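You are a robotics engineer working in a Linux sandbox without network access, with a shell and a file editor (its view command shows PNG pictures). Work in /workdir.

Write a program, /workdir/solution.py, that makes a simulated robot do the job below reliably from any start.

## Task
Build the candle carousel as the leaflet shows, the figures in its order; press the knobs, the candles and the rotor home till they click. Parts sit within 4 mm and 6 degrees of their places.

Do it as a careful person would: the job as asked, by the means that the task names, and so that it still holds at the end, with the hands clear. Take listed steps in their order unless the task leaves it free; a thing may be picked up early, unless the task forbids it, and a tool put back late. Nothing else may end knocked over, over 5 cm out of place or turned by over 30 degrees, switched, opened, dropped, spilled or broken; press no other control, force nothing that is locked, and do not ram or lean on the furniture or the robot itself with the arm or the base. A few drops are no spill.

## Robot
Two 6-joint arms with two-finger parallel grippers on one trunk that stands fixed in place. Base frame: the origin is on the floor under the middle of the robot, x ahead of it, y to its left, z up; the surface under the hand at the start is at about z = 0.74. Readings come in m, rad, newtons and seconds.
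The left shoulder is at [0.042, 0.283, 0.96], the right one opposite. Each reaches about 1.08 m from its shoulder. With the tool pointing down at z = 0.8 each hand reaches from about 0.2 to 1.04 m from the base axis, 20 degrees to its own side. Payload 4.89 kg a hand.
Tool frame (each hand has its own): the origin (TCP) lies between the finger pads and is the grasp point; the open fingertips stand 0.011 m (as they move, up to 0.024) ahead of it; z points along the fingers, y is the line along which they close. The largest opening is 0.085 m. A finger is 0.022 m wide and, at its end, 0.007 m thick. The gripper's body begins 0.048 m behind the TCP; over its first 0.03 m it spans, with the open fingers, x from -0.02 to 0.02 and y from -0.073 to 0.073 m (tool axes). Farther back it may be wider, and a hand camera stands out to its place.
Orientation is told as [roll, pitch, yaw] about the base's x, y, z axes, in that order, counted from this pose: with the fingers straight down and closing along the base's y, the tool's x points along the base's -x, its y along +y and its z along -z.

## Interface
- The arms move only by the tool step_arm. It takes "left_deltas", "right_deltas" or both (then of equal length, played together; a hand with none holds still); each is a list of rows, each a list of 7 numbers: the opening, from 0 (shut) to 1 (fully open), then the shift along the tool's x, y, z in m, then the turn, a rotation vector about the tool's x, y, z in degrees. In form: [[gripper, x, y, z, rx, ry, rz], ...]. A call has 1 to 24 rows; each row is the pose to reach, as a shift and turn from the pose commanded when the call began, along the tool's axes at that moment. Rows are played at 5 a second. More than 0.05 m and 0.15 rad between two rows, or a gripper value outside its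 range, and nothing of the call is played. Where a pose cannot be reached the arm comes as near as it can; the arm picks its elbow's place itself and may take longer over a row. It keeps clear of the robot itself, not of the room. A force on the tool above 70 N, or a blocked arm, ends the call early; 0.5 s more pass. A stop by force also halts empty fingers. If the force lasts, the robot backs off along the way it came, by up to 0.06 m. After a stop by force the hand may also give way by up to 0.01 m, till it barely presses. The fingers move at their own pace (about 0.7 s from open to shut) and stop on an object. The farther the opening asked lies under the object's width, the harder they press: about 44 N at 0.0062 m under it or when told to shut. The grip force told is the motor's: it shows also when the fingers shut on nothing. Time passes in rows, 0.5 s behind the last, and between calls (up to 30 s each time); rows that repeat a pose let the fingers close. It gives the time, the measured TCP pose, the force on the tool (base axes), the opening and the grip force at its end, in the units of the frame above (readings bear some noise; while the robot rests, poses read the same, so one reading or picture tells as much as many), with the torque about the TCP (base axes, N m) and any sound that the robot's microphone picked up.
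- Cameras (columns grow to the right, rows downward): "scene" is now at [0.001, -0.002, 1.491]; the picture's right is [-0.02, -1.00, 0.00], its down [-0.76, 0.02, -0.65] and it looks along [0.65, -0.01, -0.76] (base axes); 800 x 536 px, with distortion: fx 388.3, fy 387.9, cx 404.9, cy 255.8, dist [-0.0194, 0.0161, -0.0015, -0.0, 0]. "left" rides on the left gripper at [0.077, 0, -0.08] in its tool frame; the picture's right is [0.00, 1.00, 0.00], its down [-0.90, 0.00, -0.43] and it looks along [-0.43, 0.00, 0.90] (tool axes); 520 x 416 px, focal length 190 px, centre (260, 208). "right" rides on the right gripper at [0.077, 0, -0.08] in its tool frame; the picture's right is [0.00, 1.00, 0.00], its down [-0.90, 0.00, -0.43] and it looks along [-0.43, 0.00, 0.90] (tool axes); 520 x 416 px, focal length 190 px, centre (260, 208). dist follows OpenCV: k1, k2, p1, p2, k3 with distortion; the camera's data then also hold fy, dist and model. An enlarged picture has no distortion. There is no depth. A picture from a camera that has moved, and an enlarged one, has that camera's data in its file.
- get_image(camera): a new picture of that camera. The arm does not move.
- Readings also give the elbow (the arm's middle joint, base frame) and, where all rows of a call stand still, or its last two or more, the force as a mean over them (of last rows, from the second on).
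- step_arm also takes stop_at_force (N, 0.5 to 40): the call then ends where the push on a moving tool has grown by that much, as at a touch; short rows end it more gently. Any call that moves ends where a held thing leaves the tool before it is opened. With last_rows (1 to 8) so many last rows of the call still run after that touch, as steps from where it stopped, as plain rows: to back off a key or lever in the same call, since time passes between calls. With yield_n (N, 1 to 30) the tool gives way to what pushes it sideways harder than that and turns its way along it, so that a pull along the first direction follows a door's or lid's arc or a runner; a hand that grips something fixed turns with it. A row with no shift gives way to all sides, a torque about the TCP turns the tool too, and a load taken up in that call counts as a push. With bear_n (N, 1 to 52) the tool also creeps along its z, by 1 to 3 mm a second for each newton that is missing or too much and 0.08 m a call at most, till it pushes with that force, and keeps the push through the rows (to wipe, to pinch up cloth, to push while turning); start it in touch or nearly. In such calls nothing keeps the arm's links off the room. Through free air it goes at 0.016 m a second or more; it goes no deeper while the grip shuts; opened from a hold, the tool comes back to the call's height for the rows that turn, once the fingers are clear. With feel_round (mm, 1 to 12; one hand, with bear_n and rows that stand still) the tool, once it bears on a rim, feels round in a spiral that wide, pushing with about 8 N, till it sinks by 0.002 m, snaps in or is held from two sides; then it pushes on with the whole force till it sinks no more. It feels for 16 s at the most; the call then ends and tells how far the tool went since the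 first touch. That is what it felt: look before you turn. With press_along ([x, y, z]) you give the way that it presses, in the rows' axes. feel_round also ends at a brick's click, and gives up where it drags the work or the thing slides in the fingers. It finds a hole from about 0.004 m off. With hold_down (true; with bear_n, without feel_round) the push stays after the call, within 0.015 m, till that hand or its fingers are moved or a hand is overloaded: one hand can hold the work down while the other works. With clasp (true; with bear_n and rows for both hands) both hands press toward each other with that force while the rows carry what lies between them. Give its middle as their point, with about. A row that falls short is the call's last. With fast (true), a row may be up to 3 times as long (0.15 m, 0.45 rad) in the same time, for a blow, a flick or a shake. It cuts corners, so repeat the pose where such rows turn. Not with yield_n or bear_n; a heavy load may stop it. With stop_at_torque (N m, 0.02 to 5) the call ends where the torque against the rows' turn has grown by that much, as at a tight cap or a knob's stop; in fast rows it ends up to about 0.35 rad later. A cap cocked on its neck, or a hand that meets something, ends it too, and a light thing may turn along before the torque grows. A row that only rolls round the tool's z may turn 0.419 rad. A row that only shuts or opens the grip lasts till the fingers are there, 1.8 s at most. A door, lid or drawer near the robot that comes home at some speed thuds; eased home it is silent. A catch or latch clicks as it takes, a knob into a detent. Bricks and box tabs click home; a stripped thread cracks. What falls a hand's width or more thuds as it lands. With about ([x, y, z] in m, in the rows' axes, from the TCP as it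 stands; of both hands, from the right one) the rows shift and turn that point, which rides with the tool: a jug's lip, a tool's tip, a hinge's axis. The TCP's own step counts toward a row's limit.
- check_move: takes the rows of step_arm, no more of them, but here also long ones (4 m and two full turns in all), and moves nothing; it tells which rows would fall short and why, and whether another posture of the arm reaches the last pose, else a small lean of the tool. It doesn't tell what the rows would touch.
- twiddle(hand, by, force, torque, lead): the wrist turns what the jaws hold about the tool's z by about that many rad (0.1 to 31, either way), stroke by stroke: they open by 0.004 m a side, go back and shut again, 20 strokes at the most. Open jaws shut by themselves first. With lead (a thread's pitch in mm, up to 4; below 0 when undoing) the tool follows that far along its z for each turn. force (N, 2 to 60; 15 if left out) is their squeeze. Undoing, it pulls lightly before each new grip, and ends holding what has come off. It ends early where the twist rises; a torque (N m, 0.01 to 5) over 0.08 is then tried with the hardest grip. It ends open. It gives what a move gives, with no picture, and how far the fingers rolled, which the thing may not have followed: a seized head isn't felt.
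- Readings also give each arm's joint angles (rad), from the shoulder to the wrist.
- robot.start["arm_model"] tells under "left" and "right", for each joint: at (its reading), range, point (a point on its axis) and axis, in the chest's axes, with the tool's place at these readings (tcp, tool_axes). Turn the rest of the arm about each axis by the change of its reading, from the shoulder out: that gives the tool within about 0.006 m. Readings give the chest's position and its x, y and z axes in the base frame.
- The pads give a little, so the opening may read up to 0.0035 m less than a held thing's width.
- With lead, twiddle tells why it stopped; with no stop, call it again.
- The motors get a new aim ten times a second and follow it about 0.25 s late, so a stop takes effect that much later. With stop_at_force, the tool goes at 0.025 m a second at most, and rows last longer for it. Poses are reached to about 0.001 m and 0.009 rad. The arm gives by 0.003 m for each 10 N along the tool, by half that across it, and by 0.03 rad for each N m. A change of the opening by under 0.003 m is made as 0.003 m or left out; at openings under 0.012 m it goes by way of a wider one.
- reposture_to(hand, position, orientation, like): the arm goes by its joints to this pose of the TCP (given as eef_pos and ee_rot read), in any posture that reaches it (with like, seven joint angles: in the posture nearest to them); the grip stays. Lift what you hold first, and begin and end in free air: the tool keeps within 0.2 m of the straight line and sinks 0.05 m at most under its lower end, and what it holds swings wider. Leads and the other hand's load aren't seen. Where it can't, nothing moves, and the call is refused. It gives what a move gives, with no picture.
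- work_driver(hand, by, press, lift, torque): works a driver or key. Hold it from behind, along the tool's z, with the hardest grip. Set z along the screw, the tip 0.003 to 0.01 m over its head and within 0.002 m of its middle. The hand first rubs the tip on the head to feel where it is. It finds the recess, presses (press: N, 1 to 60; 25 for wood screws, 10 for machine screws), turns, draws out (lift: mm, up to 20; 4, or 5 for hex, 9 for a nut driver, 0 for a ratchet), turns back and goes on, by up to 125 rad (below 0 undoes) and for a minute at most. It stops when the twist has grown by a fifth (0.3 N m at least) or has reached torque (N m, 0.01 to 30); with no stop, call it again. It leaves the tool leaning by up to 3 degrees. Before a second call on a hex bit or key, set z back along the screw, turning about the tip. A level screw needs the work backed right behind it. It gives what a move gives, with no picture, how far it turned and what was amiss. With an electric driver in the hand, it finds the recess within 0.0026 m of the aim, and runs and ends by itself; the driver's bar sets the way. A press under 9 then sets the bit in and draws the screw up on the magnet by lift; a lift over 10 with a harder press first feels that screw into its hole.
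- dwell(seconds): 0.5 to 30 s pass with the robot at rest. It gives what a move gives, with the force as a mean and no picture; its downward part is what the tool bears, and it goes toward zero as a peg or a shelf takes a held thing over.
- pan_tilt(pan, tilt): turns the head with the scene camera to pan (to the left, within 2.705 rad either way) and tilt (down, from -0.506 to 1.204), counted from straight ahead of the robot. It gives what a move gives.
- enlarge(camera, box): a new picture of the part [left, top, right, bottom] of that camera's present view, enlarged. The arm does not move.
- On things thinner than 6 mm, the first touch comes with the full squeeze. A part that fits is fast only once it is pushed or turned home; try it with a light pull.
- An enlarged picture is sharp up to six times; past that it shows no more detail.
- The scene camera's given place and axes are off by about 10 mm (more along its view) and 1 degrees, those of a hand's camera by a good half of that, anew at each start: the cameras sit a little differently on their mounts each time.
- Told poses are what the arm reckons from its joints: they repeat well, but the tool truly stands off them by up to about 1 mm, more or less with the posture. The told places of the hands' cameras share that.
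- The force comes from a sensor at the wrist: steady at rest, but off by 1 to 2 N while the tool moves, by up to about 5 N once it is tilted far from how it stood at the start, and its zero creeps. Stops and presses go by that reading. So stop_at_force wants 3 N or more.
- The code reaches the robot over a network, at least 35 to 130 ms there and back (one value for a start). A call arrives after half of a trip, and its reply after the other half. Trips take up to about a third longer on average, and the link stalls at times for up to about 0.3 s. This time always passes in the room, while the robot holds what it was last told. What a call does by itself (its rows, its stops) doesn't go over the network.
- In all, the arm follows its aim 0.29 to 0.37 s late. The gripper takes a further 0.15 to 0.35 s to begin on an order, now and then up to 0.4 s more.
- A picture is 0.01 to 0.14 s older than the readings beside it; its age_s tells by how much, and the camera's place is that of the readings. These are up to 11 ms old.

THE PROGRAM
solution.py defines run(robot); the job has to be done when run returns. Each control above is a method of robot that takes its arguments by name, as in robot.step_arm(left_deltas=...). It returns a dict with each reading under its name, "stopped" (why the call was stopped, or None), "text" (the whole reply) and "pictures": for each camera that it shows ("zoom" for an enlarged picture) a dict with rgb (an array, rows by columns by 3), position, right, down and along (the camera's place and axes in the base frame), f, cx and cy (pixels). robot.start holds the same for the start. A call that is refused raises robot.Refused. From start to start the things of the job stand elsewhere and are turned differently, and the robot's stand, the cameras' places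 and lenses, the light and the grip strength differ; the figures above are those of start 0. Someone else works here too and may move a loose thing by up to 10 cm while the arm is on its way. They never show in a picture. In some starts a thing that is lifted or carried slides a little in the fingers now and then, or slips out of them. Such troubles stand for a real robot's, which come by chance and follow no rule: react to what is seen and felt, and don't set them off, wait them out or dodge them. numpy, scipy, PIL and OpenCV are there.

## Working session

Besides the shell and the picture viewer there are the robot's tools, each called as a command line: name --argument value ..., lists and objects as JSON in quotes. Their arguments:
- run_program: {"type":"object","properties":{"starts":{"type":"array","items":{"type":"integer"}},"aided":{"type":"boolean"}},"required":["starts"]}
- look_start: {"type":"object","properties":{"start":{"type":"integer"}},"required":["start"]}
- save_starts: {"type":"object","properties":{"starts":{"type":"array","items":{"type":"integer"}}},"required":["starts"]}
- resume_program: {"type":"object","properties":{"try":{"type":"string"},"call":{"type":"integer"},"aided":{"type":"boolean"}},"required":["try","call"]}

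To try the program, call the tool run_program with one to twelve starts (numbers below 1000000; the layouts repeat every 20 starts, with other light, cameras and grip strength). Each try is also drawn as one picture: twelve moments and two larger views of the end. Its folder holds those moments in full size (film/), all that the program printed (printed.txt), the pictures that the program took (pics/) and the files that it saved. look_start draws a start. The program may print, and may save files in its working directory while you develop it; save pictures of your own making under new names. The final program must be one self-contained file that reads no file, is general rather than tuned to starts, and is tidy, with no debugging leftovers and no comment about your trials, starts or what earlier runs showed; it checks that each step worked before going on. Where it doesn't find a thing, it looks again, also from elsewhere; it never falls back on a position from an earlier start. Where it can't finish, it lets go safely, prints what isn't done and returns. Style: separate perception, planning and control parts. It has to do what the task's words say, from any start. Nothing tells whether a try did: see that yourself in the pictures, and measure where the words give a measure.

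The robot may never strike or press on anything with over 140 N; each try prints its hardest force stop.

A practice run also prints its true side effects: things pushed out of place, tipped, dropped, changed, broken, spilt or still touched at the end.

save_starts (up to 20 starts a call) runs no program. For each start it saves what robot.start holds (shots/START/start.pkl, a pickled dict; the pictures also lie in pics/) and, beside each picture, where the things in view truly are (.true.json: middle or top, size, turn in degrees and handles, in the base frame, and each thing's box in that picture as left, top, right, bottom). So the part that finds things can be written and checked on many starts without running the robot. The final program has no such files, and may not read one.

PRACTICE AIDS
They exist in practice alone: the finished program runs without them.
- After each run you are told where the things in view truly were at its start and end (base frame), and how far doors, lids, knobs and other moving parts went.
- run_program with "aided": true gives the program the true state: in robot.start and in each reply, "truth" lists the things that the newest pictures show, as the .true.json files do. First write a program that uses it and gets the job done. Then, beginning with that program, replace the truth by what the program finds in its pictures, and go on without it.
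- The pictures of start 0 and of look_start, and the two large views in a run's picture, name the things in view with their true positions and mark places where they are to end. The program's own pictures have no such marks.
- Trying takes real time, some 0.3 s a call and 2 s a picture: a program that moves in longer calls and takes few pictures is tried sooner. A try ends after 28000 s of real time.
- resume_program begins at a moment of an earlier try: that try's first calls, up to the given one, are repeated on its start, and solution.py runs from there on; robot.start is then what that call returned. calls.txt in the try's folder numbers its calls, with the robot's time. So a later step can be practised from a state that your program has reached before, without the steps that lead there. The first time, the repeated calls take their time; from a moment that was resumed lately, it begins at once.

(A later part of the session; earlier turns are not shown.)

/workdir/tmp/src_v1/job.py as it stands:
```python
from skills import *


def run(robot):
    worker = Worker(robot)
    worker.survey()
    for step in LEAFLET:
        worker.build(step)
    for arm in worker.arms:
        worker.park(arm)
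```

```bash
cd /workdir; wc -l src/*.py; ls runs | tail -20; cat src/skills.py
```

```text
  102 src/arm.py
    5 src/fallen.py
   89 src/geometry.py
   35 src/job.py
   49 src/kinematics.py
   31 src/leaflet.py
  157 src/parts.py
  351 src/planner.py
  226 src/scene.py
  233 src/search.py
  171 src/shapes.py
  278 src/skills.py
  307 src/vision.py
 2034 total
010_start14
010_start15
010_start16
010_start17
010_start18
010_start19
011_start1
012_start1
013_start0
013_start3
013_start6
013_start9
014_start2
014_start3
014_start6
014_start9
015_start2
015_start3
015_start6
015_start9
from arm import *
# ======================================================================================
# Control, part 2: getting about and looking.
# ======================================================================================

SURVEY_HEIGHT = 1.15
SURVEY_STOPS = ((0.47, 0.36, -20, 0), (0.76, 0.36, 5, 10), (0.80, 0.08, 30, 12), (0.62, 0.15, 75, 0), (0.50, 0.05, 15, 0))
SURVEY_BOXES = ([20, 0, 307, 230], [213, 0, 500, 230])
PARKING_PLACE = np.array([0.38, 0.62, 1.2])

# Ways to look at a spot: the hand's yaw and tilt (degrees), and where the spot is from the camera (m, tool axes).
CALIBRATION_LOOKS = ((-60, 20, (-0.03, 0, 0.2)), (0, 0, (-0.025, 0, 0.17)), (0, 35, (-0.035, 0, 0.24)),
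                     (60, 10, (-0.025, 0, 0.17)), (120, 20, (-0.03, 0, 0.2)))
ALL_ROUND_LOOKS = ((0, 30, (-0.04, 0, 0.28)), (0, 0, (-0.04, 0.17, 0.25)), (0, -15, (0.05, 0, 0.27)),
                   (0, 0, (-0.04, -0.17, 0.25)))


class Lookout:
    """Moves the arms through the room, one at a time, and keeps the scene up to date."""

    def __init__(self, robot):
        self.arms = [Arm(robot, "right"), Arm(robot, "left")]
        self.scene = None

    def room(self, arm):
        opening = arm.width if arm.load else arm.opening
        return Room(self.scene.obstacles(), self.scene.floor, arm.kinematics, opening, arm.load)

    def travel(self, arm, goal):
        for other in self.arms:
            if other is not arm:
                self.park(other)
        route = self.room(arm).route(arm.aim, goal)
        if route is None:
            raise Trouble("there is no clear route")
        arm.parked = False
        arm.move(*route)

    def park(self, arm):
        if not arm.parked:
            place = make_pose(PARKING_PLACE * (1, arm.kinematics.side, 1), tool_axes(0))
            route = self.room(arm).route(arm.aim, place) if self.scene else None
            arm.move(*(route or [at_height(arm.aim, max(SURVEY_HEIGHT, arm.aim[2, 3]))] * 3 + [place]))
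            arm.parked = True

    def survey(self, shift=(0, 0, 0)):
        """Views that cover the table, from high above it."""
        views = []
        for arm, other in (self.arms[::-1], self.arms):
            self.park(other)
            if self.scene:
                self.park(arm)
            arm.opening, arm.parked, side = FULL_OPENING, False, arm.kinematics.side
            arm.move(at_height(arm.aim, max(SURVEY_HEIGHT, arm.aim[2, 3])))
            for x, y, yaw, tilt in SURVEY_STOPS:
                arm.move(make_pose(np.array([x, side * y, SURVEY_HEIGHT]) + shift, tool_axes(side * yaw * DEG, tilt * DEG)))
                views += [arm.view(box) for box in SURVEY_BOXES]
        return views

    def look_around(self, arm, points, looks):
        """Views of some points from several sides, each from as near as there is room."""
        views, middle = [], (points.min(axis=0) + points.max(axis=0)) / 2
        arm.set_fingers(FULL_OPENING)
        room = self.room(arm)
        for yaw, tilt, sight in looks:
            axes = tool_axes(-arm.kinematics.side * yaw * DEG, tilt * DEG)
            for scale in np.arange(1, 2, 0.15):
                tool = make_pose(middle - axes @ (arm.camera.mount[:3, 3] + scale * np.array(sight)), axes)
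                if room.is_roomy(tool) and room.route(arm.aim, tool):
                    self.travel(arm, tool)
                    views.append(arm.look_at(points, 5 * MM))
                    break
        return views

    def look_over(self, arm, tool, rise, *sights):
        """Goes to the lookout over a tool pose; gives it, and views of each (points, room) from both its sides."""
        lookouts = self.room(arm).lookouts(tool, rise)
        if lookouts is None:
            raise Trouble("there is no room to look")
        top, (first, second) = lookouts
        self.travel(arm, first)
        views = [arm.look_at(*sight) for sight in sights]
        arm.move(second)
        return top, views + [arm.look_at(*sight) for sight in sights]

    def get_ready(self):
        """Finds the base and the parts, and the true mounts of both cameras."""
        views = self.survey()
        base = find_base([arm.camera for arm in self.arms], views)
        if base is None:
            raise Trouble("the base was not found")
        self.scene = Scene(base)
        self.scene.take_stock(views)
        for arm in self.arms:
            seen = recalibrate(self.look_around(arm, base.cloud, CALIBRATION_LOOKS), base)
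            self.scene.move(None, seen.pose)

    def measure_build(self, steps, views):
        """Measures the base and the parts of these steps; those must be found where they were built in."""
        if not self.scene.measure_base(views):
            raise Trouble("the base is not where it was", self.scene.base.middle)
        for step in steps:
            if self.scene.measure_built(step, views) is False:
                raise Trouble(f"the {step.kind.name} is not where it was put", self.scene.base.middle)


# ======================================================================================
# Control, part 3: taking parts and putting them in.
# ======================================================================================

AWKWARD = 3.0
TOUCH_FORCE, SEAT_FORCE, PRESS_FORCE = 4, 6, 52
FEEL_ROUND = np.vstack([np.zeros(3), circle(1.2, 0, 6), circle(2.4, 0, 10)]) * MM


def supports_of(step):
    """The steps whose parts show where this step's part has to go."""
    if step.kind is CROSSBAR:
        return [SPINDLE_STEP, *POST_STEPS]
    return [SPINDLE_STEP, TURNTABLE_STEP] if step.host is TURNTABLE_STEP else [step.host] * bool(step.host)


class Builder(Lookout):
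    def plan(self, part, step):
        """Takes a part straight to its seat, or first to an open place if it is awkward to get at."""
        planner = TransferPlanner(self.arms, self.scene, part)
        direct = planner.to_seat(step)
        if direct and direct.cost < AWKWARD:
            return direct, True
        staging = planner.to_open_place()
        if staging and (direct is None or staging.cost < direct.cost - 1):
            return staging, False
        if direct is None:
            raise Trouble(f"there is no way to get at the {part.kind.name}", part.middle)
        return direct, True

    def fetch(self, step):
        """Gets a part for this step into a hand, held so that it can be put in."""
        for _ in range(6):
            part = next((part for part in self.scene.loose if part.kind is step.kind), None)
            if part is None:
                raise Trouble(f"no {step.kind.name} was found", self.scene.base.middle)
            transfer, to_seat = self.plan(part, step)
            if self.take(part, transfer):
                if to_seat:
                    return transfer
                self.set_down(transfer.arm, transfer.goal)
        raise Trouble(f"the {step.kind.name} could not be taken")

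    def take(self, part, transfer):
        """Looks at a part from close by and takes it; tells False if it lies too far off for this transfer."""
        scene, arm, grasp = self.scene, transfer.arm, transfer.grasp
        arm.opening = grasp.width + GRASP_PLAY
        top, views = self.look_over(arm, part.pose @ grasp.pick, LOOK_RISE, (part.cloud, 12 * MM))
        others = scene.near(part.middle, 0.2, part)
        seen = measure_resting(part, views, others)
        if seen.quality < SEEN:
            scene.remove(part)
            raise Trouble(f"the {part.kind.name} is not where it was", part.middle)
        moved, part.pose = drift(part.kind, part.pose, seen.pose), seen.pose
        if moved > 4 * MM:
            return False
        pick = part.pose @ grasp.pick
        arm.move(at_height(pick, top[2, 3]))
        if not arm.feel(pick, 5 * MM, TOUCH_FORCE):
            raise Trouble("the fingers met something", part.middle)
        last_view = arm.look_at(part.cloud, 5 * MM)
        if fit(part, [last_view], table_freedom(part, MM), others=others).quality < 0.6 * seen.quality:
            scene.remove(part)
            raise Trouble(f"the {part.kind.name} has been moved", part.middle)
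        part.pose = fit(part, [*views, last_view], table_freedom(part, MM), others=others).pose
        self.grip(arm, part, grasp)
        arm.feel(shifted(arm.aim, UP * 0.025), 5 * MM, 12)
        return True

    def grip(self, arm, part, grasp):
        arm.set_fingers(0)
        if abs(arm.width - grasp.width) > 3.5 * MM:
            arm.set_fingers(grasp.width + GRASP_PLAY)
            raise Trouble(f"the fingers missed the {part.kind.name}", part.middle)
        self.scene.remove(part)
        pads = transform(inverse(part.pose) @ arm.pose, UP * 15 * MM)
        held = Thing(part.kind, inverse(arm.pose) @ part.pose)
        arm.load = Thing(part.kind, settled_in_hand(held, UP * np.clip(pads[2], 0, part.kind.height)))
        arm.load = measure_gripped(arm.load, arm.look_at(arm.carried.cloud, 5 * MM, through_load=True))

    def check_load(self, arm):
        """Looks whether the part has slid in the fingers, and allows for it."""
        arm.load = measure_held(arm.load, arm.look_at(arm.carried.cloud, 10 * MM, through_load=True))

    def let_go(self, arm):
        """Opens the fingers a little and draws the hand straight up; gives the part where it was left."""
        arm.play([at_height(arm.aim, arm.pose[2, 3])])
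        part, arm.load = arm.carried, None
        arm.set_fingers(arm.width + RELEASE_PLAY)
        arm.move(shifted(arm.aim, UP * 0.03), stride=0.01)
        return part

    def set_down(self, arm, goal):
        self.travel(arm, shifted(goal @ inverse(arm.load.pose), UP * LOOK_RISE))
        self.check_load(arm)
        tool = goal @ inverse(arm.load.pose)
        arm.move(shifted(tool, UP * 0.03))
        arm.feel(shifted(tool, UP * 4 * MM), 5 * MM, TOUCH_FORCE)
        arm.feel(shifted(tool, -UP * 3 * MM), 1 * MM, TOUCH_FORCE)
        self.scene.loose.insert(0, self.let_go(arm))

    def put_in(self, arm, step, goal):
        """Brings the held part over its seat, turned like `goal`, and lowers it home."""
        scene = self.scene
        spin = upright((0, 0, 0), heading((inverse(scene.seat(step)) @ goal)[:3, 0]))

        def tool_at(pose, height=0.0):
            return pose @ upright(UP * height) @ spin @ inverse(arm.load.pose)

        gates, seat = gates_of(scene, step)
        whole = np.vstack([thing.cloud for thing in (scene.base, *scene.built.values())])
        top, views = self.look_over(arm, tool_at(seat), rise_for(step), (whole, 5 * MM), (gates[0][None, :3, 3], 25 * MM))
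        self.measure_build(supports_of(step), views)
        if step.host is TURNTABLE_STEP or step.kind is ROTOR:
            spin = upright((0, 0, 0), heading((inverse(scene.seat(step)) @ goal)[:3, 0]))
        gates, seat = gates_of(scene, step)
        arm.move(at_height(tool_at(gates[0], 0.015), top[2, 3]), tool_at(gates[0], 0.015), stride=0.02)
        self.check_load(arm)
        aside = np.zeros(3)
        for gate in gates:
            aside = self.thread(arm, tool_at(gate, 1.8 * MM), tool_at(gate, -3 * MM))
        if step.host is TURNTABLE_STEP:
            view = arm.look_at(scene.built[TURNTABLE_STEP].cloud, 5 * MM)
            measure_seated(scene.built[TURNTABLE_STEP], [view], scene.near(scene.base.middle, 0.15, scene.built[TURNTABLE_STEP]), False)
        if step.host is TURNTABLE_STEP:
            arm.feel(shifted(tool_at(seat, 0.7 * MM), aside), 1 * MM, TOUCH_FORCE)
        elif arm.feel(shifted(tool_at(seat, 3 * MM), aside), 4 * MM, SEAT_FORCE):
            arm.feel(shifted(tool_at(seat, -4 * MM), aside), 1 * MM, SEAT_FORCE)
        if step.clicks:
            self.press(arm)
        if (inverse(seat) @ arm.carried.pose)[2, 3] > min(0.6 * step.depth, 8) * MM:
            raise Trouble(f"the {step.kind.name} does not go down")
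        scene.built[step] = self.let_go(arm)

    def thread(self, arm, above, below):
        """Feels the part past a tip or a mouth, trying a little aside if it catches; gives how far aside."""
        for aside in FEEL_ROUND:
            if aside.any():
                arm.move(at_height(arm.aim, above[2, 3] + 1 * MM), stride=0.01)
            if arm.feel(shifted(above, aside), 3 * MM, TOUCH_FORCE):
                arm.steady(shifted(above, aside), arm.load.pose[:3, 3])
                if arm.feel(shifted(below, aside), 6 * MM, TOUCH_FORCE):
                    return aside
        raise Trouble(f"the {arm.load.kind.name} does not go in")

    def press(self, arm):
        """Pushes straight down, a little harder each time, till it clicks."""
        clicks = arm.clicks
        for _ in range(14):
            arm.play(rows_along([arm.aim, shifted(arm.aim, -UP * 2 * MM)], 1.01 * MM))
            if arm.clicks > clicks or arm.force[2] > PRESS_FORCE:
                break
        return arm.clicks > clicks

    def check(self, arm, step):
        """Looks whether the part of this step is home."""
        scene = self.scene
        part = scene.built[step]
        whole = np.vstack([thing.cloud for thing in (scene.base, *scene.built.values())])
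        _, views = self.look_over(arm, arm.aim, 0.025, (whole, 5 * MM), (part.cloud, 10 * MM))
        self.measure_build([each for each in supports_of(step) if each is not BEARING_STEP], views)
        if not scene.measure_built(step, views, proud=True):
            raise Trouble(f"the {step.kind.name} is not where it was put", scene.base.middle)
        print("at", dvec(np.eye(4), inverse(scene.seat(step)) @ part.pose))
        if not scene.is_home(step):
            print("NOT HOME", step.kind.name)
        scene.settle(step)

    def build(self, step):
        transfer = self.fetch(step)
        self.put_in(transfer.arm, step, transfer.goal)
        self.check(transfer.arm, step)
```

```bash
cd /workdir; cat src/planner.py
```

```text
from kinematics import *
# ======================================================================================
# Planning, part 2: free room and routes.
# ======================================================================================

LINK_RADIUS = 0.045
WRIST_RADIUS, WRIST_START, WRIST_END = 0.039, -0.096, -0.2
SIGHT_LINE = np.linspace((0.077, 0, -0.08), (0.02, 0, -0.005), 10)
TOUCHING = 0.5 * MM
TRAVEL_ROOM = 12 * MM
DETOURS = ((0.6, 0.1, 1.08), (0.5, 0.25, 1.15), (0.6, 0.1, 1.22), (0.7, 0.3, 1.15))


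def rows_along(corners, stride, swing=0.13):
    """Poses from the first corner through the others, at most `stride` m and `swing` rad apart."""
    poses = []
    for start, end in zip(corners, corners[1:]):
        step = inverse(start) @ end
        count = int(max(np.linalg.norm(step[:3, 3]) / stride, np.linalg.norm(turn_vector(step[:3, :3])) / swing)) + 1
        poses += [between(start, end, (k + 1) / count) for k in range(count)]
    return poses


def at_height(pose, height):
    return shifted(pose, UP * (height - pose[2, 3]))


def glides(start, end):
    """Straight ways between two tool poses, with the hand turning the short and the long way round."""
    first, last = (Rotation.from_matrix(pose[:3, :3] @ tool_axes(0)).as_euler("ZXY") for pose in (start, end))
    short = wrap(last - first)
    for change in (short, short - (np.copysign(2 * np.pi, short[0]), 0, 0)):
        count = int(max(np.linalg.norm((end - start)[:3, 3]) / 0.035, np.linalg.norm(change) / 0.125)) + 1
        yield [make_pose((start + share * (end - start))[:3, 3],
                         Rotation.from_euler("ZXY", first + share * change).as_matrix() @ tool_axes(0))
               for share in np.linspace(0, 1, count + 1)]


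class Room:
    """The free room for one arm with a given opening and load (a thing in the tool's frame)."""

    def __init__(self, obstacles, floor, kinematics, opening, load=None):
        self.obstacles, self.floor, self.kinematics = obstacles, floor, kinematics
        blocks, extras = zip(*hand_blocks(round(opening, 3)))
        self.middles, self.halves = np.array([(block.middle, block.half) for block in blocks]).transpose(1, 0, 2)
        self.vertices = np.array([block.vertices for block in blocks])
        self.extras = np.array([*extras, 4 * MM, 15 * MM])
        self.load = None if load is None else load.cloud[::len(load.cloud) // 200 + 1]

    def gaps(self, tool, links):
        """How far each piece of the hand, the wrist and the arm stays from everything else."""
        near = self.obstacles.query_ball_point(transform(tool, (0, 0, -0.085)), 0.15)
        points = np.vstack([self.obstacles.data[near], UP * 9])
        local = transform(inverse(tool), points)
        soles = transform(tool, self.vertices)[..., 2].min(axis=1)
        excess = np.maximum(np.abs(local[:, None] - self.middles) - self.halves, 0)
        distances = np.sqrt(np.einsum("ijk,ijk->ij", excess, excess))
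        finger = self.extras[:-2] == 0
        distances[finger & (points[:, 2:] < soles - TOUCHING)] = 1
        hand = np.minimum(distances.min(axis=0), np.where(finger, 1, soles - self.floor))
        wrist = np.hypot(np.maximum(np.hypot(*local[:, :2].T) - WRIST_RADIUS, 0),
                         local[:, 2] - np.clip(local[:, 2], WRIST_END, WRIST_START)).min()
        arm = min(self.obstacles.query(links, distance_upper_bound=0.1)[0].min(), links[:, 2].min() - self.floor)
        return np.r_[hand, wrist, arm - LINK_RADIUS]

    def is_blind(self, tool):
        """Whether something stands between the camera and the fingers."""
        return self.obstacles.query(transform(tool, SIGHT_LINE), distance_upper_bound=9 * MM)[0].min() < np.inf

    def crowding(self, tool):
        """A cost that grows as the arm comes close to things; infinite if it touches or cannot reach."""
        posture = self.kinematics.posture(tool)
        if posture is None:
            return np.inf
        gaps = self.gaps(tool, posture[1])
        if gaps.min() < TOUCHING:
            return np.inf
        return np.exp((self.extras - gaps) / (3 * MM)).sum() + 1.5 * self.is_blind(tool)

    def is_roomy(self, tool):
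        """Whether the arm and its load stay well clear of everything."""
        posture = self.kinematics.posture(tool)
        if posture is None:
            return False
        if self.load is not None:
            load = transform(tool, self.load)
            gap = min(self.obstacles.query(load, distance_upper_bound=0.05)[0].min(), load[:, 2].min() - self.floor)
            if gap < 1.5 * TRAVEL_ROOM:
                return False
        return np.all(self.gaps(tool, posture[1]) > TRAVEL_ROOM + self.extras)

    def lookouts(self, tool, rise):
        """The lowest roomy pose at least `rise` over this one, and two beside it for a look from both sides."""
        for height in tool[2, 3] + rise + np.arange(0, 0.3, 0.015):
            top = at_height(tool, height)
            if self.is_roomy(top):
                for sides in ((-1, 1), (-2, 0), (2, 0)):
                    poses = [shifted(top, side * 0.035 * tool[:3, 1]) for side in sides]
                    if all(self.is_roomy(between(top, pose, share)) for pose in poses for share in (0.5, 1)):
                        return top, poses
        return None

    def tops(self, tool):
        """The roomy poses that are reached by going straight up from this one, which may be in touch."""
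        shaft = (shifted(tool, UP * rise) for rise in np.arange(0, 0.4, 0.012))
        shaft = itertools.dropwhile(lambda pose: self.crowding(pose) == np.inf, shaft)
        shaft = itertools.takewhile(lambda pose: self.crowding(pose) < np.inf, shaft)
        return list(filter(self.is_roomy, list(shaft)[::3]))

    def glide(self, starts, ends):
        """The lowest straight and roomy way from one of the starts to one of the ends, or None.

        It lingers at both ends, so that the arm cuts no corner.
        """
        for start, end in sorted(itertools.product(starts, ends), key=lambda pair: pair[0][2, 3] + pair[1][2, 3]):
            for poses in glides(start, end):
                postures = [self.kinematics.posture(pose) for pose in poses]
                if None in postures or np.abs(np.diff([joints for joints, _ in postures], axis=0)).max() > 0.6:
                    continue
                if all(map(self.is_roomy, poses)):
                    return [start, start, *poses, end, end]
        return None

    def route(self, start, goal):
        """Poses that lead up from the start, across and down to the goal, if need be by a detour; or None."""
        exits, entries = self.tops(start), self.tops(goal)
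        direct = self.glide(exits, entries)
        if direct:
            return [*direct, goal]
        for x, y, z in DETOURS:
            via = [make_pose((x, self.kinematics.side * y, z), tool_axes(0))]
            there, onward = self.glide(exits, via), self.glide(via, entries)
            if there and onward:
                return [*there, *onward, goal]
        return None


# ======================================================================================
# Planning, part 3: how to hold a part so that it can be both taken and put in.
# ======================================================================================

GRASP_PLAY = 10 * MM
RELEASE_PLAY = 7 * MM
TIP_ROOM = 1.5 * MM
LOOK_RISE = 0.06
SPINS = np.arange(0, 360, 15) * DEG
HANDY_AREA = np.array([(0.38, -0.4), (0.74, 0.4)])


@dataclass
class Grip:
    """Where a part is held: its width there and the height of the pads' lowest corner on it (mm).

    tilts: the angles (degrees) that the fingers may make with its axis when it stands.
    """
    width: float
    sole: float
    tilts: tuple = (0, 15, 30, -15)

    def tool_pose(self, tilt, inset=None):
        """The tool's pose in the part's frame; the part's axis passes `inset` mm inside that corner."""
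        inset = np.interp(abs(tilt), (0, 15, 40), (11, 6, 4)) if inset is None else inset
        axes, side = tool_axes(0, tilt * DEG), np.copysign(1, tilt)
        corner = np.array([-side * inset, 0, self.sole]) * MM
        return make_pose(corner - axes @ (side * 11 * MM, 0, finger_reach(self.width * MM)), axes)


FIGURE_GRIP = Grip(24, 2, (0, 15, 25, 35, 45, -15, -30))
GRIPS = {BEARING: Grip(20, 8), SPINDLE: Grip(6, 130), TURNTABLE: Grip(17.5, 7.5, (35, 42, 50)),
         GNOME: FIGURE_GRIP, SNOWMAN: FIGURE_GRIP, FIR: FIGURE_GRIP, POST: Grip(16.5, 88),
         CROSSBAR: Grip(24, 2, (0, 15, -15)), KNOB: Grip(18, 2), CANDLE: Grip(14, 34), ROTOR: Grip(16, 24, (0, 15, -15))}


@dataclass(eq=False)
class Grasp:
    """The tool's pose in a part's frame as the fingers shut (`pick`) and once they have it (`hold`)."""
    pick: np.ndarray
    hold: np.ndarray
    width: float
    cost: float


def off_the_table(part, tool, width):
    """A tool pose in the part's frame, drawn back till the open fingers clear the table; and by how much."""
    corners = np.vstack([block.vertices for block, extra in hand_blocks(width + GRASP_PLAY) if not extra])
    world = part.pose @ tool
    sunk = part.cloud[:, 2].min() + TIP_ROOM - transform(world, corners)[:, 2].min()
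    back = max(sunk, 0) / max(-world[2, 2], 1e-3)
    return tool @ make_pose(-back * UP), back


def standing_grasps(part):
    """From any side. An upright hand is liked, with the camera on the side that sees the work."""
    grip = GRIPS[part.kind]
    for tilt, spin in itertools.product(grip.tilts, SPINS):
        hold = upright((0, 0, 0), spin) @ grip.tool_pose(tilt)
        yield Grasp(hold, hold, grip.width * MM, 0.4 * (tilt < 0) + 0.006 * abs(tilt))


def bar_grasps(part):
    """Across the middle of the bar; if the hand leans aside, the bar tips flush with the pads."""
    grip = GRIPS[part.kind]
    for tilt, spin, roll in itertools.product(grip.tilts, (0, np.pi), (0, -4, 4, -8, 8)):
        tipped = make_pose(axes=turn([roll * DEG, 0, 0]))
        pick, _ = off_the_table(part, tipped @ upright((0, 0, 0), spin) @ grip.tool_pose(tilt), grip.width * MM)
        yield Grasp(pick, inverse(tipped) @ pick, grip.width * MM, 0.4 * (tilt < 0) + 0.01 * abs(tilt) + 0.15 * abs(roll))


def lying_grasps(part):
    """Across a part that lies on its side, with the fingers as deep as the table lets them."""
    grip = GRIPS[part.kind]
    for tilt, side, roll in itertools.product((90, 80, 70, 60, 45), (1, -1), (0, -8, 8, -15, 15)):
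        tool = grip.tool_pose(side * tilt, 22 * np.cos(tilt * DEG) - (grip.width / 2 - TIP_ROOM / MM))
        hold, back = off_the_table(part, upright((0, 0, 0), (90 - 90 * side + roll) * DEG) @ tool, grip.width * MM)
        yield Grasp(hold, hold, grip.width * MM, 0.4 * (side < 0) + 0.012 * (90 - tilt) + 0.5 * back / MM)


def endwise_grasps(part):
    """A short part that lies on its side, by its two ends: good only for moving it over the table."""
    for tilt, yaw in itertools.product((0, 15, 30, -15, -30), (-np.pi / 2, np.pi / 2)):
        axes = tool_axes(heading(part.pose[:3, 2]) + yaw, tilt * DEG)
        hold, _ = off_the_table(part, inverse(part.pose) @ make_pose(part.middle, axes), part.kind.height)
        yield Grasp(hold, hold, part.kind.height, 0.5 + 0.02 * abs(tilt))


def grasps_of(part):
    if part.kind is CROSSBAR:
        return list(bar_grasps(part))
    return list(lying_grasps(part) if lies(part.pose) else standing_grasps(part))


@dataclass(eq=False)
class Transfer:
    """A way to take a part somewhere: by which arm, held how, and to which pose."""
    arm: object
    grasp: Grasp
    goal: np.ndarray
    cost: float


class TransferPlanner:
    """Weighs the ways of moving one part by how near the arm comes to things at either end."""

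    def __init__(self, arms, scene, part):
        self.arms, self.scene, self.part = arms, scene, part
        self.before, self.after = scene.obstacles(), scene.obstacles(part)
        self.close_by = scene.obstacles(part, sway=part.kind not in (TURNTABLE, CROSSBAR))
        self.known = {}

    def room(self, arm, opening, hold=None):
        """The room on the way to the part, or, given how it is held, on the way with it."""
        load = None if hold is None else Thing(self.part.kind, inverse(hold))
        return Room(self.after if load else self.before, self.scene.floor, arm.kinematics, opening, load)

    def crowding(self, arm, tool, opening):
        key = (arm, opening, (tool.round(4) + 0.0).tobytes())
            self.known[key] = Room(self.close_by, self.scene.floor, arm.kinematics, opening).crowding(tool)

    def shaft(self, arm, tool, opening, rise, hold=None):
        """The lookout over a pose, and what the way down from there adds to the pose's crowding."""
        key = (arm, opening, (tool.round(4) + 0.0).tobytes(), rise)
            top, _ = self.room(arm, opening, hold).lookouts(tool, rise) or (None, None)
            self.known[key] = top, np.inf
            if top is not None:
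                way = top[2, 3] - tool[2, 3]
                worst = max(self.crowding(arm, shifted(tool, UP * up), opening) for up in np.arange(0, way, 0.012))
                self.known[key] = top, worst - self.crowding(arm, tool, opening) + 2 * way

    def options(self, grasps, goals):
        for arm, grasp in itertools.product(self.arms, grasps):
            pick = self.part.pose @ grasp.pick
            taking = 0 if arm.load else grasp.cost + arm.effort + self.crowding(arm, pick, grasp.width + GRASP_PLAY)
            for goal in goals if taking < np.inf else ():
                place = goal @ grasp.hold
                swing = np.arccos(np.clip((np.sum(pick[:3, :3] * place[:3, :3]) - 1) / 2, -1, 1))
                cost = taking + self.crowding(arm, place, grasp.width + RELEASE_PLAY) + 0.12 * swing
                if cost < np.inf:
                    yield Transfer(arm, grasp, goal, cost)

    def best(self, grasps, goals, rise):
        """The best transfer with a clear route, coming in at least `rise` over one of the goals; or None."""
        best, routes_left = None, 25
        for option in sorted(self.options(grasps, goals), key=lambda option: option.cost):
            if not routes_left or best and best.cost < option.cost + 0.6:
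                break
            arm, grasp, pick = option.arm, option.grasp, self.part.pose @ option.grasp.pick
            opening = grasp.width + GRASP_PLAY
            above_pick, taking = (pick, 0) if arm.load else self.shaft(arm, pick, opening, LOOK_RISE)
            above_goal, leaving = self.shaft(arm, option.goal @ grasp.hold, grasp.width + RELEASE_PLAY, rise, grasp.hold)
            option.cost += taking + leaving
            if option.cost < (best.cost if best else np.inf):
                routes_left -= 1
                if (self.room(arm, grasp.width, grasp.hold).route(pick, above_goal)
                        and (arm.load or self.room(arm, opening).route(arm.aim, above_pick))):
                    best = option
        return best

    def grasps(self, endwise=False):
        """The grasps to choose from: just the present one if the part is in a hand."""
        arm = self.arms[0]
        if arm.load:
            return [Grasp(inverse(arm.load.pose), inverse(arm.load.pose), arm.width, 0.0)]
        endwise = endwise and lies(self.part.pose) and self.part.kind in (KNOB, BEARING)
        return grasps_of(self.part) + (list(endwise_grasps(self.part)) if endwise else [])

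    def to_seat(self, step):
        seat, period = self.scene.seat(step), {TURNTABLE: 4, CROSSBAR: 12, ROTOR: 3}.get(step.kind, 1)
        goals = [seat @ upright((0, 0, 0), yaw) for yaw in SPINS[::period]]
        return self.best(self.grasps(), goals, rise_for(step))

    def to_open_place(self):
        """A transfer to the place on the table that has the most room."""
        places, kind = self.scene.places, self.part.kind
        places = places[np.all((places[:, :2] > HANDY_AREA[0]) & (places[:, :2] < HANDY_AREA[1]), axis=1)]
        room = np.minimum(cKDTree(self.after.data[:, :2]).query(places[:, :2])[0], max(kind.radius, kind.height / 2) + 0.11)
        place = places[np.argmax(room - 0.05 * np.linalg.norm(places - self.part.middle, axis=1))]
        goals = [upright(place, yaw) @ rest for yaw in SPINS for rest in rests_like(self.part)]
        return self.best(self.grasps(endwise=True), goals, LOOK_RISE)


def rise_for(step):
    """How high over its seat a part is brought for a look."""
    return step.depth * MM + 0.04


def rests_like(part):
    """How a part may be set down on the table, with its middle over the origin."""
    stands = lean_of(part.pose) < 45 * DEG and part.kind not in (SPINDLE, POST, CANDLE)
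    if stands or part.kind.symmetry:
        return [np.eye(4)]
    spin = heading(-part.pose[2, :2])
    return [lying_pose(part.kind) @ upright((0, 0, 0), -spin)]


def gates_of(scene, step):
    """The poses at which a part, on its way down, meets a tip or a mouth; and the pose in which it ends."""
    seat = scene.seat(step)
    if step.kind not in (TURNTABLE, CROSSBAR):
        return [seat @ upright(UP * step.depth * MM)], seat
    spindle = scene.built[SPINDLE_STEP]
    tip = transform(spindle.pose, UP * SPINDLE.height)
    if step.kind is TURNTABLE:
        seat = upright(spindle.pose[:3, 3] + np.array(step.place) * MM, heading(seat[:3, 0]))
        return [make_pose(tip, seat[:3, :3]), at_height(seat, tip[2] - 0.02)], seat
    first, second = (transform(scene.built[post].pose, UP * POST.height) for post in POST_STEPS)
    mouth = upright((first + second) / 2, heading(first - second))
    return [make_pose(tip, mouth[:3, :3]), mouth], at_height(mouth, seat[2, 3])
```

```bash
cd /workdir; cat src/scene.py src/arm.py src/job.py src/leaflet.py src/fallen.py
```

```text
from fallen import *
# ======================================================================================
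# Perception, part 4: keeping track of the build, the loose parts and what a hand holds.
# ======================================================================================

SEEN = 0.5


def drift(kind, first, second):
    """How far a thing's ends (and its rim, unless it is round) lie apart in two poses."""
    ends = np.array([0 * UP, kind.height * UP] + [(kind.radius, 0, 0)] * bool(kind.symmetry))
    return np.linalg.norm(transform(first, ends) - transform(second, ends), axis=1).max()


def is_in_view(thing, views, others):
    return sum(len(view.outline(thing.kind, thing.pose, others)[0]) for view in views) >= 25


def measure_resting(part, views, others):
    """Measures a loose part from close by; a tall one may lean, and one that lies may be propped up."""
    pose, kind = part.pose, part.kind
    if kind is KNOB and lies(pose):
        starts = [nudged(pose, turns(pose, part.middle, UP * yaw)[0]) for yaw in np.arange(8) * np.pi / 4]
        part = max((sharpen(Thing(kind, start), views, 6 * MM, others) for start in starts), key=lambda seen: seen.quality)
    else:
        part = sharpen(part, views, 6 * MM, others)
    level = unit(np.cross(part.pose[:3, 2], UP)) if lies(pose) else None
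    leans = [level * DEG] if lies(pose) else np.eye(3)[:2] * (0.5 * DEG if kind in (SPINDLE, POST, CANDLE) else 0.05 * DEG)
    return fit(part, views, np.vstack([table_freedom(part, MM), turns(part.pose, part.middle, *leans)]), others=others)


def measure_seated(part, views, others, proud):
    """Measures a built part: it may lean or be turned and, if `proud`, may not be down on its seat."""
    kind, pose, foot = part.kind, part.pose, part.pose[:3, 3]
    x, y, z = pose[:3, :3].T
    if kind in (SPINDLE, POST):
        swing = 2 * MM / kind.height
        sweeps = [(row, 14 if kind is SPINDLE else 4) for row in turns(pose, foot, x * swing, y * swing)]
        pose = best_aligned(kind, pose_grid(pose, *sweeps), views, 2 * MM, others, pull=3)[1]
    else:
        sweeps = zip(shifts(x * MM, y * MM, z * MM), (2, 2, 12 * proud))
        pose = best_aligned(kind, pose_grid(pose, *sweeps), views, MM, others, pull=3)[1]
    lean = {TURNTABLE: 2.0, BEARING: 0.1}.get(kind, 1.0) * DEG
    freedom = np.vstack([shifts(x * 0.5 * MM, y * 0.5 * MM, z * (0.5 if proud else 0.05) * MM),
                         turns(pose, pose[:3, 3], x * lean, y * lean, z * (3 if kind.symmetry else 0.01) * DEG)])
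    return fit(Thing(kind, pose), views, freedom, slack=2.5 * MM, others=others)


def settled_in_hand(part, grasp_point):
    """A part's pose in the tool's frame once the pads have turned it flush and centred it."""
    closing = part.pose[1, :3]
    if part.kind is CROSSBAR:
        flush = np.array([0, np.sign(closing[1]), 0])
    else:
        flush = unit(closing * ((0, 0, 1) if abs(closing[2]) > 0.7 else (1, 1, 0)))
    axes = part.pose[:3, :3] @ turn(np.cross(flush, closing))
    return make_pose(transform(part.pose, grasp_point) * (1, 0, 1) - axes @ grasp_point, axes)


def measure_gripped(load, view):
    """Measures a part (given in the tool's frame) that the pads have shut on, but not yet lifted."""
    part = Thing(load.kind, view.tool @ load.pose)
    x, y, z, pivot = view.tool[:3].T
    spin = 4 * DEG if part.kind.wheel else 0.2 * DEG
    freedom = np.vstack([shifts(np.cross(y, UP) * MM, y * 0.2 * MM, UP * 0.05 * MM),
                         turns(part.pose, pivot, y * 0.2 * DEG, np.cross(y, UP) * 0.2 * DEG),
                         turns(part.pose, part.middle, UP * spin)])
    seen = fit(part, [view], freedom, slack=2 * MM)
    return Thing(load.kind, inverse(view.tool) @ seen.pose, seen.quality)


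def measure_held(load, view):
    """Measures a carried part (given in the tool's frame), which may have slid and swung between the pads."""
    part, (x, y, z, pivot) = Thing(load.kind, view.tool @ load.pose), view.tool[:3].T
    pivot = pivot + 12 * MM * z

    def refined(start, play):
        freedom = np.vstack([shifts(x * play, y * 0.1 * MM, z * play),
                             turns(start, pivot, x * 0.2 * DEG, y * play / 0.03, z * 0.2 * DEG)])
        return fit(part, [view], freedom, start)

    swing = np.clip(1.2 * MM / np.linalg.norm(part.cloud - pivot, axis=1).max(), 0.5 * DEG, 3 * DEG)
    sweeps = zip(np.vstack([shifts(x * MM, z * MM), turns(part.pose, pivot, y * swing)]), (8, 12, 8))
    still = refined(part.pose, 0.1 * MM)
    slid = refined(best_aligned(part.kind, pose_grid(part.pose, *sweeps), [view], 1.2 * MM, pull=5)[1], 2 * MM)
    seen = slid if slid.quality > still.quality + 0.15 else still
    return Thing(load.kind, inverse(view.tool) @ seen.pose, seen.quality)


class Scene:
    """What is known of the table: the base, the parts built onto it (by step), the loose parts and the rest."""

    def __init__(self, base):
        self.base, self.floor = base, base.pose[2, 3]
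        self.built, self.loose, self.racked = {}, [], []
        self.rack, self.stands = None, []
        self.clutter = self.places = np.zeros((0, 3))

    @property
    def things(self):
        return [self.base, *self.built.values(), *self.loose, *self.stands, *([self.rack] if self.rack else [])]

    @property
    def wanted(self):
        """The kinds of the parts that are still to be built in, but whose place is not known."""
        known = Counter(part.kind for part in self.loose)
        return list((Counter(step.kind for step in LEAFLET if step not in self.built) - known).elements())

    def near(self, point, reach, *besides):
        return [thing for thing in self.things if thing not in besides
                and np.linalg.norm((thing.middle - point)[:2]) < reach + thing.kind.radius]

    def obstacles(self, *besides, sway=True):
        things = [thing for thing in self.things if thing not in besides]
        if sway and SPINDLE_STEP in self.built and CROSSBAR_STEP not in self.built:
            things.append(Thing(SWAY, self.seat(SPINDLE_STEP)))
        return cKDTree(np.vstack([self.clutter, *(thing.cloud for thing in things)]))

    # ---- the build

    def seat(self, step):
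        """Where a step's part belongs, given how its host stands."""
        host = self.built[step.host] if step.host else self.base
        seat = host.pose @ upright(np.array(step.place) * MM)
        return upright(seat[:3, 3], heading(seat[:3, 0])) if step is SPINDLE_STEP else seat

    def move(self, host, pose):
        """Moves the base (host None) or a built part, with all that it carries."""
        thing = self.built[host] if host else self.base
        change = pose @ inverse(thing.pose)
        thing.pose = pose
        for step, part in self.built.items():
            if step.host is host:
                self.move(step, change @ part.pose)

    def undo(self, host):
        """Strikes a step, and those that rest on it, from the built ones."""
        for step in [step for step in self.built if step.host is host]:
            self.undo(step)
        return self.built.pop(host)

    def measure_base(self, views):
        seen = sharpen(self.base, views, 4 * MM, self.near(self.base.middle, 0.15, self.base))
        if seen.quality > SEEN:
            self.move(None, seen.pose)
        return seen.quality > SEEN

    def measure_built(self, step, views, proud=False):
        """Measures a built part anew; tells whether it was found, or None if the views do not show its place."""
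        part = self.built[step]
        others = self.near(self.base.middle, 0.15, part)
        if not is_in_view(part, views, others):
            return None
        if part.kind.wheel:
            self.move(step, self.turned(step, views, others))
        seen = measure_seated(part, views, others, proud)
        if seen.quality > SEEN:
            self.move(step, seen.pose)
        return seen.quality > SEEN

    def turned(self, step, views, others):
        """The turntable's or the rotor's pose after it may have turned by itself; figures tell by how much."""
        part = self.built[step]
        figures = [figure for figure in self.built if figure.host is step]
        if not figures:
            return nearest_turn(Thing(part.kind, aligned(part.kind, part.pose, views, 3 * MM, others, False)), part.pose)
        poses = np.array([part.pose @ upright((0, 0, 0), yaw) for yaw in np.arange(0, 360, 2) * DEG])
        scores = sum(colour_scores(figure.kind, poses @ upright(np.array(figure.place) * MM), views) for figure in figures)
        return poses[ndimage.gaussian_filter1d(scores, 3, mode="wrap").argmax()]

    def is_home(self, step):
        """Whether a built part is down on its seat and stands straight on it."""
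        error = inverse(self.seat(step)) @ self.built[step].pose
        return np.hypot(*error[:2, 3]) < 3 * MM and abs(error[2, 3]) < 2.5 * MM and lean_of(error) < 7 * DEG

    def settle(self, step):
        """Takes a part that is home to be exactly as high as its seat."""
        seat, pose = self.seat(step), self.built[step].pose
        self.move(step, shifted(pose, -seat[:3, 2] * (inverse(seat) @ pose)[2, 3]))

    # ---- the table

    @staticmethod
    def mask(views, things):
        for view, thing in itertools.product(views, things):
            view.mask(thing.kind.solids, thing.pose)

    def take_stock(self, views):
        """Brings everything on the table up to date, from views that cover it."""
        grid, on_table = table_top(views, self.floor)
        self.stands = find_stands(views, grid, on_table)
        self.mask(views, [self.base, *self.built.values(), *self.stands])
        self.find_rack(views)
        self.loose = [part for part in self.loose if part in self.racked or self.is_still_there(part, views)]
        self.mask(views, self.things)
        for kind in sorted(self.wanted, key=lambda kind: -kind.radius):
            self.add(find_part(kind, views, self.floor, [kind is KNOB], others=self.stands), views)
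        self.places = grid[::4, ::4][ndimage.binary_erosion(on_table, iterations=24)[::4, ::4]]
        clutter = find_clutter(views, grid, on_table)
        known = cKDTree(np.vstack([thing.cloud[:, :2] for thing in (self.base, *self.built.values(), *self.loose)]))
        self.clutter = clutter[known.query(clutter[:, :2])[0] > 10 * MM]

    def is_still_there(self, thing, views):
        return sharpen(thing, views, 3 * MM, self.near(thing.middle, 0.2, thing)).quality > 0.6

    def find_rack(self, views):
        if self.rack and self.is_still_there(self.rack, views):
            return
        rack = find_part(RACK, views, self.floor, [False], others=self.stands, tries=2)
        if rack and self.rack:
            for part in self.racked:
                part.pose = rack.pose @ inverse(self.rack.pose) @ part.pose
        elif rack:
            self.racked = [Thing(kind, rack.pose @ upright(np.r_[place, RACK_FLOOR] * MM))
                           for kind in (SPINDLE, POST, CANDLE) for place in RACK_PLACES[kind.name]]
            self.loose += self.racked
        self.rack = rack or self.rack

    def add(self, part, views):
        if part:
            self.loose.append(part)
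            self.mask(views, [part])

    def remove(self, part):
        self.loose.remove(part)
        self.racked = [other for other in self.racked if other is not part]
from planner import *
# ======================================================================================
# Control, part 1: one arm.
# ======================================================================================

FULL_OPENING = 0.085
EMPTY_WIDTH = 2.5 * MM
ROWS_PER_CALL = 24


class Trouble(Exception):
    """Something did not go as planned, so that the step has to be tried anew; `place` is where to look."""

    def __init__(self, message, place=None):
        super().__init__(message)
        self.place = place


class Arm:
    """Plays paths, keeps track of the commanded pose (`aim`) and of what it holds, and takes pictures."""

    def __init__(self, robot, name):
        self.robot, self.name = robot, name
        self.clicks = 0
        self.read(robot.start)
        self.aim, self.opening = self.pose, FULL_OPENING
        self.kinematics = Kinematics(robot.start["arm_model"][name], np.array(robot.start["chest position"]))
        self.camera = Camera(robot.start["pictures"][name], self.pose)
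        self.load = None
        self.parked = False

    @property
    def effort(self):
        return 0.3 * self.parked

    @property
    def carried(self):
        """The load where it is now."""
        return Thing(self.load.kind, self.pose @ self.load.pose)

    def read(self, reply):
        axes = Rotation.from_euler("xyz", reply[f"{self.name}_ee_rot"]).as_matrix() @ tool_axes(0)
        self.pose = make_pose(reply[f"{self.name}_eef_pos"], axes)
        self.force = np.array(reply[f"{self.name}_wrist_force"])
        self.width = reply[f"{self.name}_width"]
        self.clicks += "click" in reply["text"].lower()

    def deltas(self, poses):
        steps = [inverse(self.aim) @ pose for pose in poses]
        rows = [[self.opening / FULL_OPENING, *step[:3, 3], *turn_vector(step[:3, :3]) / DEG] for step in steps]
        return {f"{self.name}_deltas": np.array(rows).tolist()}

    def play(self, poses, **options):
        """Plays one row for each pose; tells whether all of them ran."""
        for first in range(0, len(poses), ROWS_PER_CALL):
            chunk = poses[first:first + ROWS_PER_CALL]
            reply = self.robot.step_arm(**self.deltas(chunk), **options)
            self.read(reply)
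            felt = reply["stopped"] and "as much as was asked" in reply["stopped"]
            self.aim = self.got_to(chunk[-1]) if felt else self.pose if reply["stopped"] else chunk[-1]
            if self.load and self.width < EMPTY_WIDTH:
                part, self.load = self.carried, None
                raise Trouble(f"the {part.kind.name} slipped out of the fingers", part.middle)
            if reply["stopped"]:
                return False
        return True

    def got_to(self, end):
        """The pose on the way from the aim to `end` that the tool has come to."""
        run = (end - self.aim)[:3, 3]
        return between(self.aim, end, (self.pose - self.aim)[:3, 3] @ run / max(run @ run, 1e-12))

    def move(self, *corners, stride=0.04):
        """Moves through free air and comes to rest."""
        arrived = self.play(rows_along([self.aim, *corners], stride) + [corners[-1]])
        miss = np.linalg.norm((self.pose - self.aim)[:3, 3])
        self.aim = between(self.aim, self.pose, 0.25 if miss < 2 * MM else 1.0)
        if not arrived or miss > 5 * MM:
            raise Trouble("the arm did not arrive")

    def feel(self, goal, stride, force):
        """Moves straight toward a pose till something pushes back; tells whether it got there."""
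        return self.play(rows_along([self.aim, goal], stride, stride / 0.1), stop_at_force=force)

    def steady(self, goal, point):
        """Nudges the tool till a point that rides with it is where the goal has it, as near as the joints allow."""
        for _ in range(5):
            miss = transform(goal, point) - transform(self.pose, point)
            if np.hypot(*miss[:2]) < 0.3 * MM:
                return
            self.play([shifted(self.aim, 0.7 * miss * (1, 1, 0.5))])

    def set_fingers(self, opening):
        self.opening = opening
        self.play([self.aim])

    def view(self, box, through_load=False):
        picture = self.robot.enlarge(camera=self.name, box=box)["pictures"]["zoom"]
        return View(picture, self.camera, self.width, None if through_load else self.load)

    def look_at(self, points, room, through_load=False):
        return self.view(self.camera.box_around(self.pose, points, room), through_load)
from skills import *


def recover(worker, trouble):
    arm = next((arm for arm in worker.arms if not arm.parked), worker.arms[0])
    if arm.load or trouble.place is None:
        raise trouble
    arm.move(shifted(arm.aim, UP * 0.04), stride=0.01)
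    arm.move(*worker.room(arm).tops(arm.aim)[:1])
    area = np.r_[trouble.place[:2], worker.scene.floor] + circle(150, 0) * MM
    views = worker.look_around(arm, area, ALL_ROUND_LOOKS) + worker.survey()
    worker.scene.measure_base(views)
    worker.scene.take_stock(views)
    if worker.scene.wanted:
        raise Trouble("missing " + " ".join(kind.name for kind in worker.scene.wanted))


def work(worker):
    for _ in range(4):
        try:
            for step in LEAFLET:
                if step not in worker.scene.built:
                    worker.build(step)
            break
        except Trouble as trouble:
            print("Trouble", trouble)
            recover(worker, trouble)
    for arm in worker.arms:
        worker.park(arm)


def run(robot):
    worker = Builder(robot)
    worker.get_ready()
    work(worker)
from parts import *
# ======================================================================================
# The leaflet's steps, in their order.
# ======================================================================================


@dataclass(eq=False)
class Step:
    """One part going onto its host (an earlier step; None for the base).

    place: where its foot ends in the host's frame, and depth: how far it slides to get there (mm).
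    """
    kind: Kind
    host: "Step"
    place: tuple
    depth: float
    clicks: bool = False


BEARING_STEP = Step(BEARING, None, (0, 0, 18.4), 6.1)
SPINDLE_STEP = Step(SPINDLE, BEARING_STEP, (0, 0, 5), 13)
TURNTABLE_STEP = Step(TURNTABLE, SPINDLE_STEP, (0, 0, 21), 154)
FIGURE_STEPS = [Step(kind, TURNTABLE_STEP, (*PEG_PLACES[peg], 6), 10) for kind, peg in ((GNOME, 1), (SNOWMAN, 0), (FIR, 2))]
POST_STEPS = [Step(POST, None, (*place, 18.4), 13.4) for place in SOCKET_PLACES]
CROSSBAR_STEP = Step(CROSSBAR, None, (0, 0, 144.4), 22)
KNOB_STEPS = [Step(KNOB, post, (0, 0, 136), 12, clicks=True) for post in POST_STEPS]
CANDLE_STEPS = [Step(CANDLE, None, (*place, 18.4), 12.7, clicks=True) for place in CUP_PLACES]
ROTOR_STEP = Step(ROTOR, SPINDLE_STEP, (0, 0, 160), 15, clicks=True)

LEAFLET = [BEARING_STEP, SPINDLE_STEP, TURNTABLE_STEP, *FIGURE_STEPS, *POST_STEPS, CROSSBAR_STEP,
           *KNOB_STEPS, *CANDLE_STEPS, ROTOR_STEP]
from search import *


def find_fallen(kind, views, scene):
    return None
```

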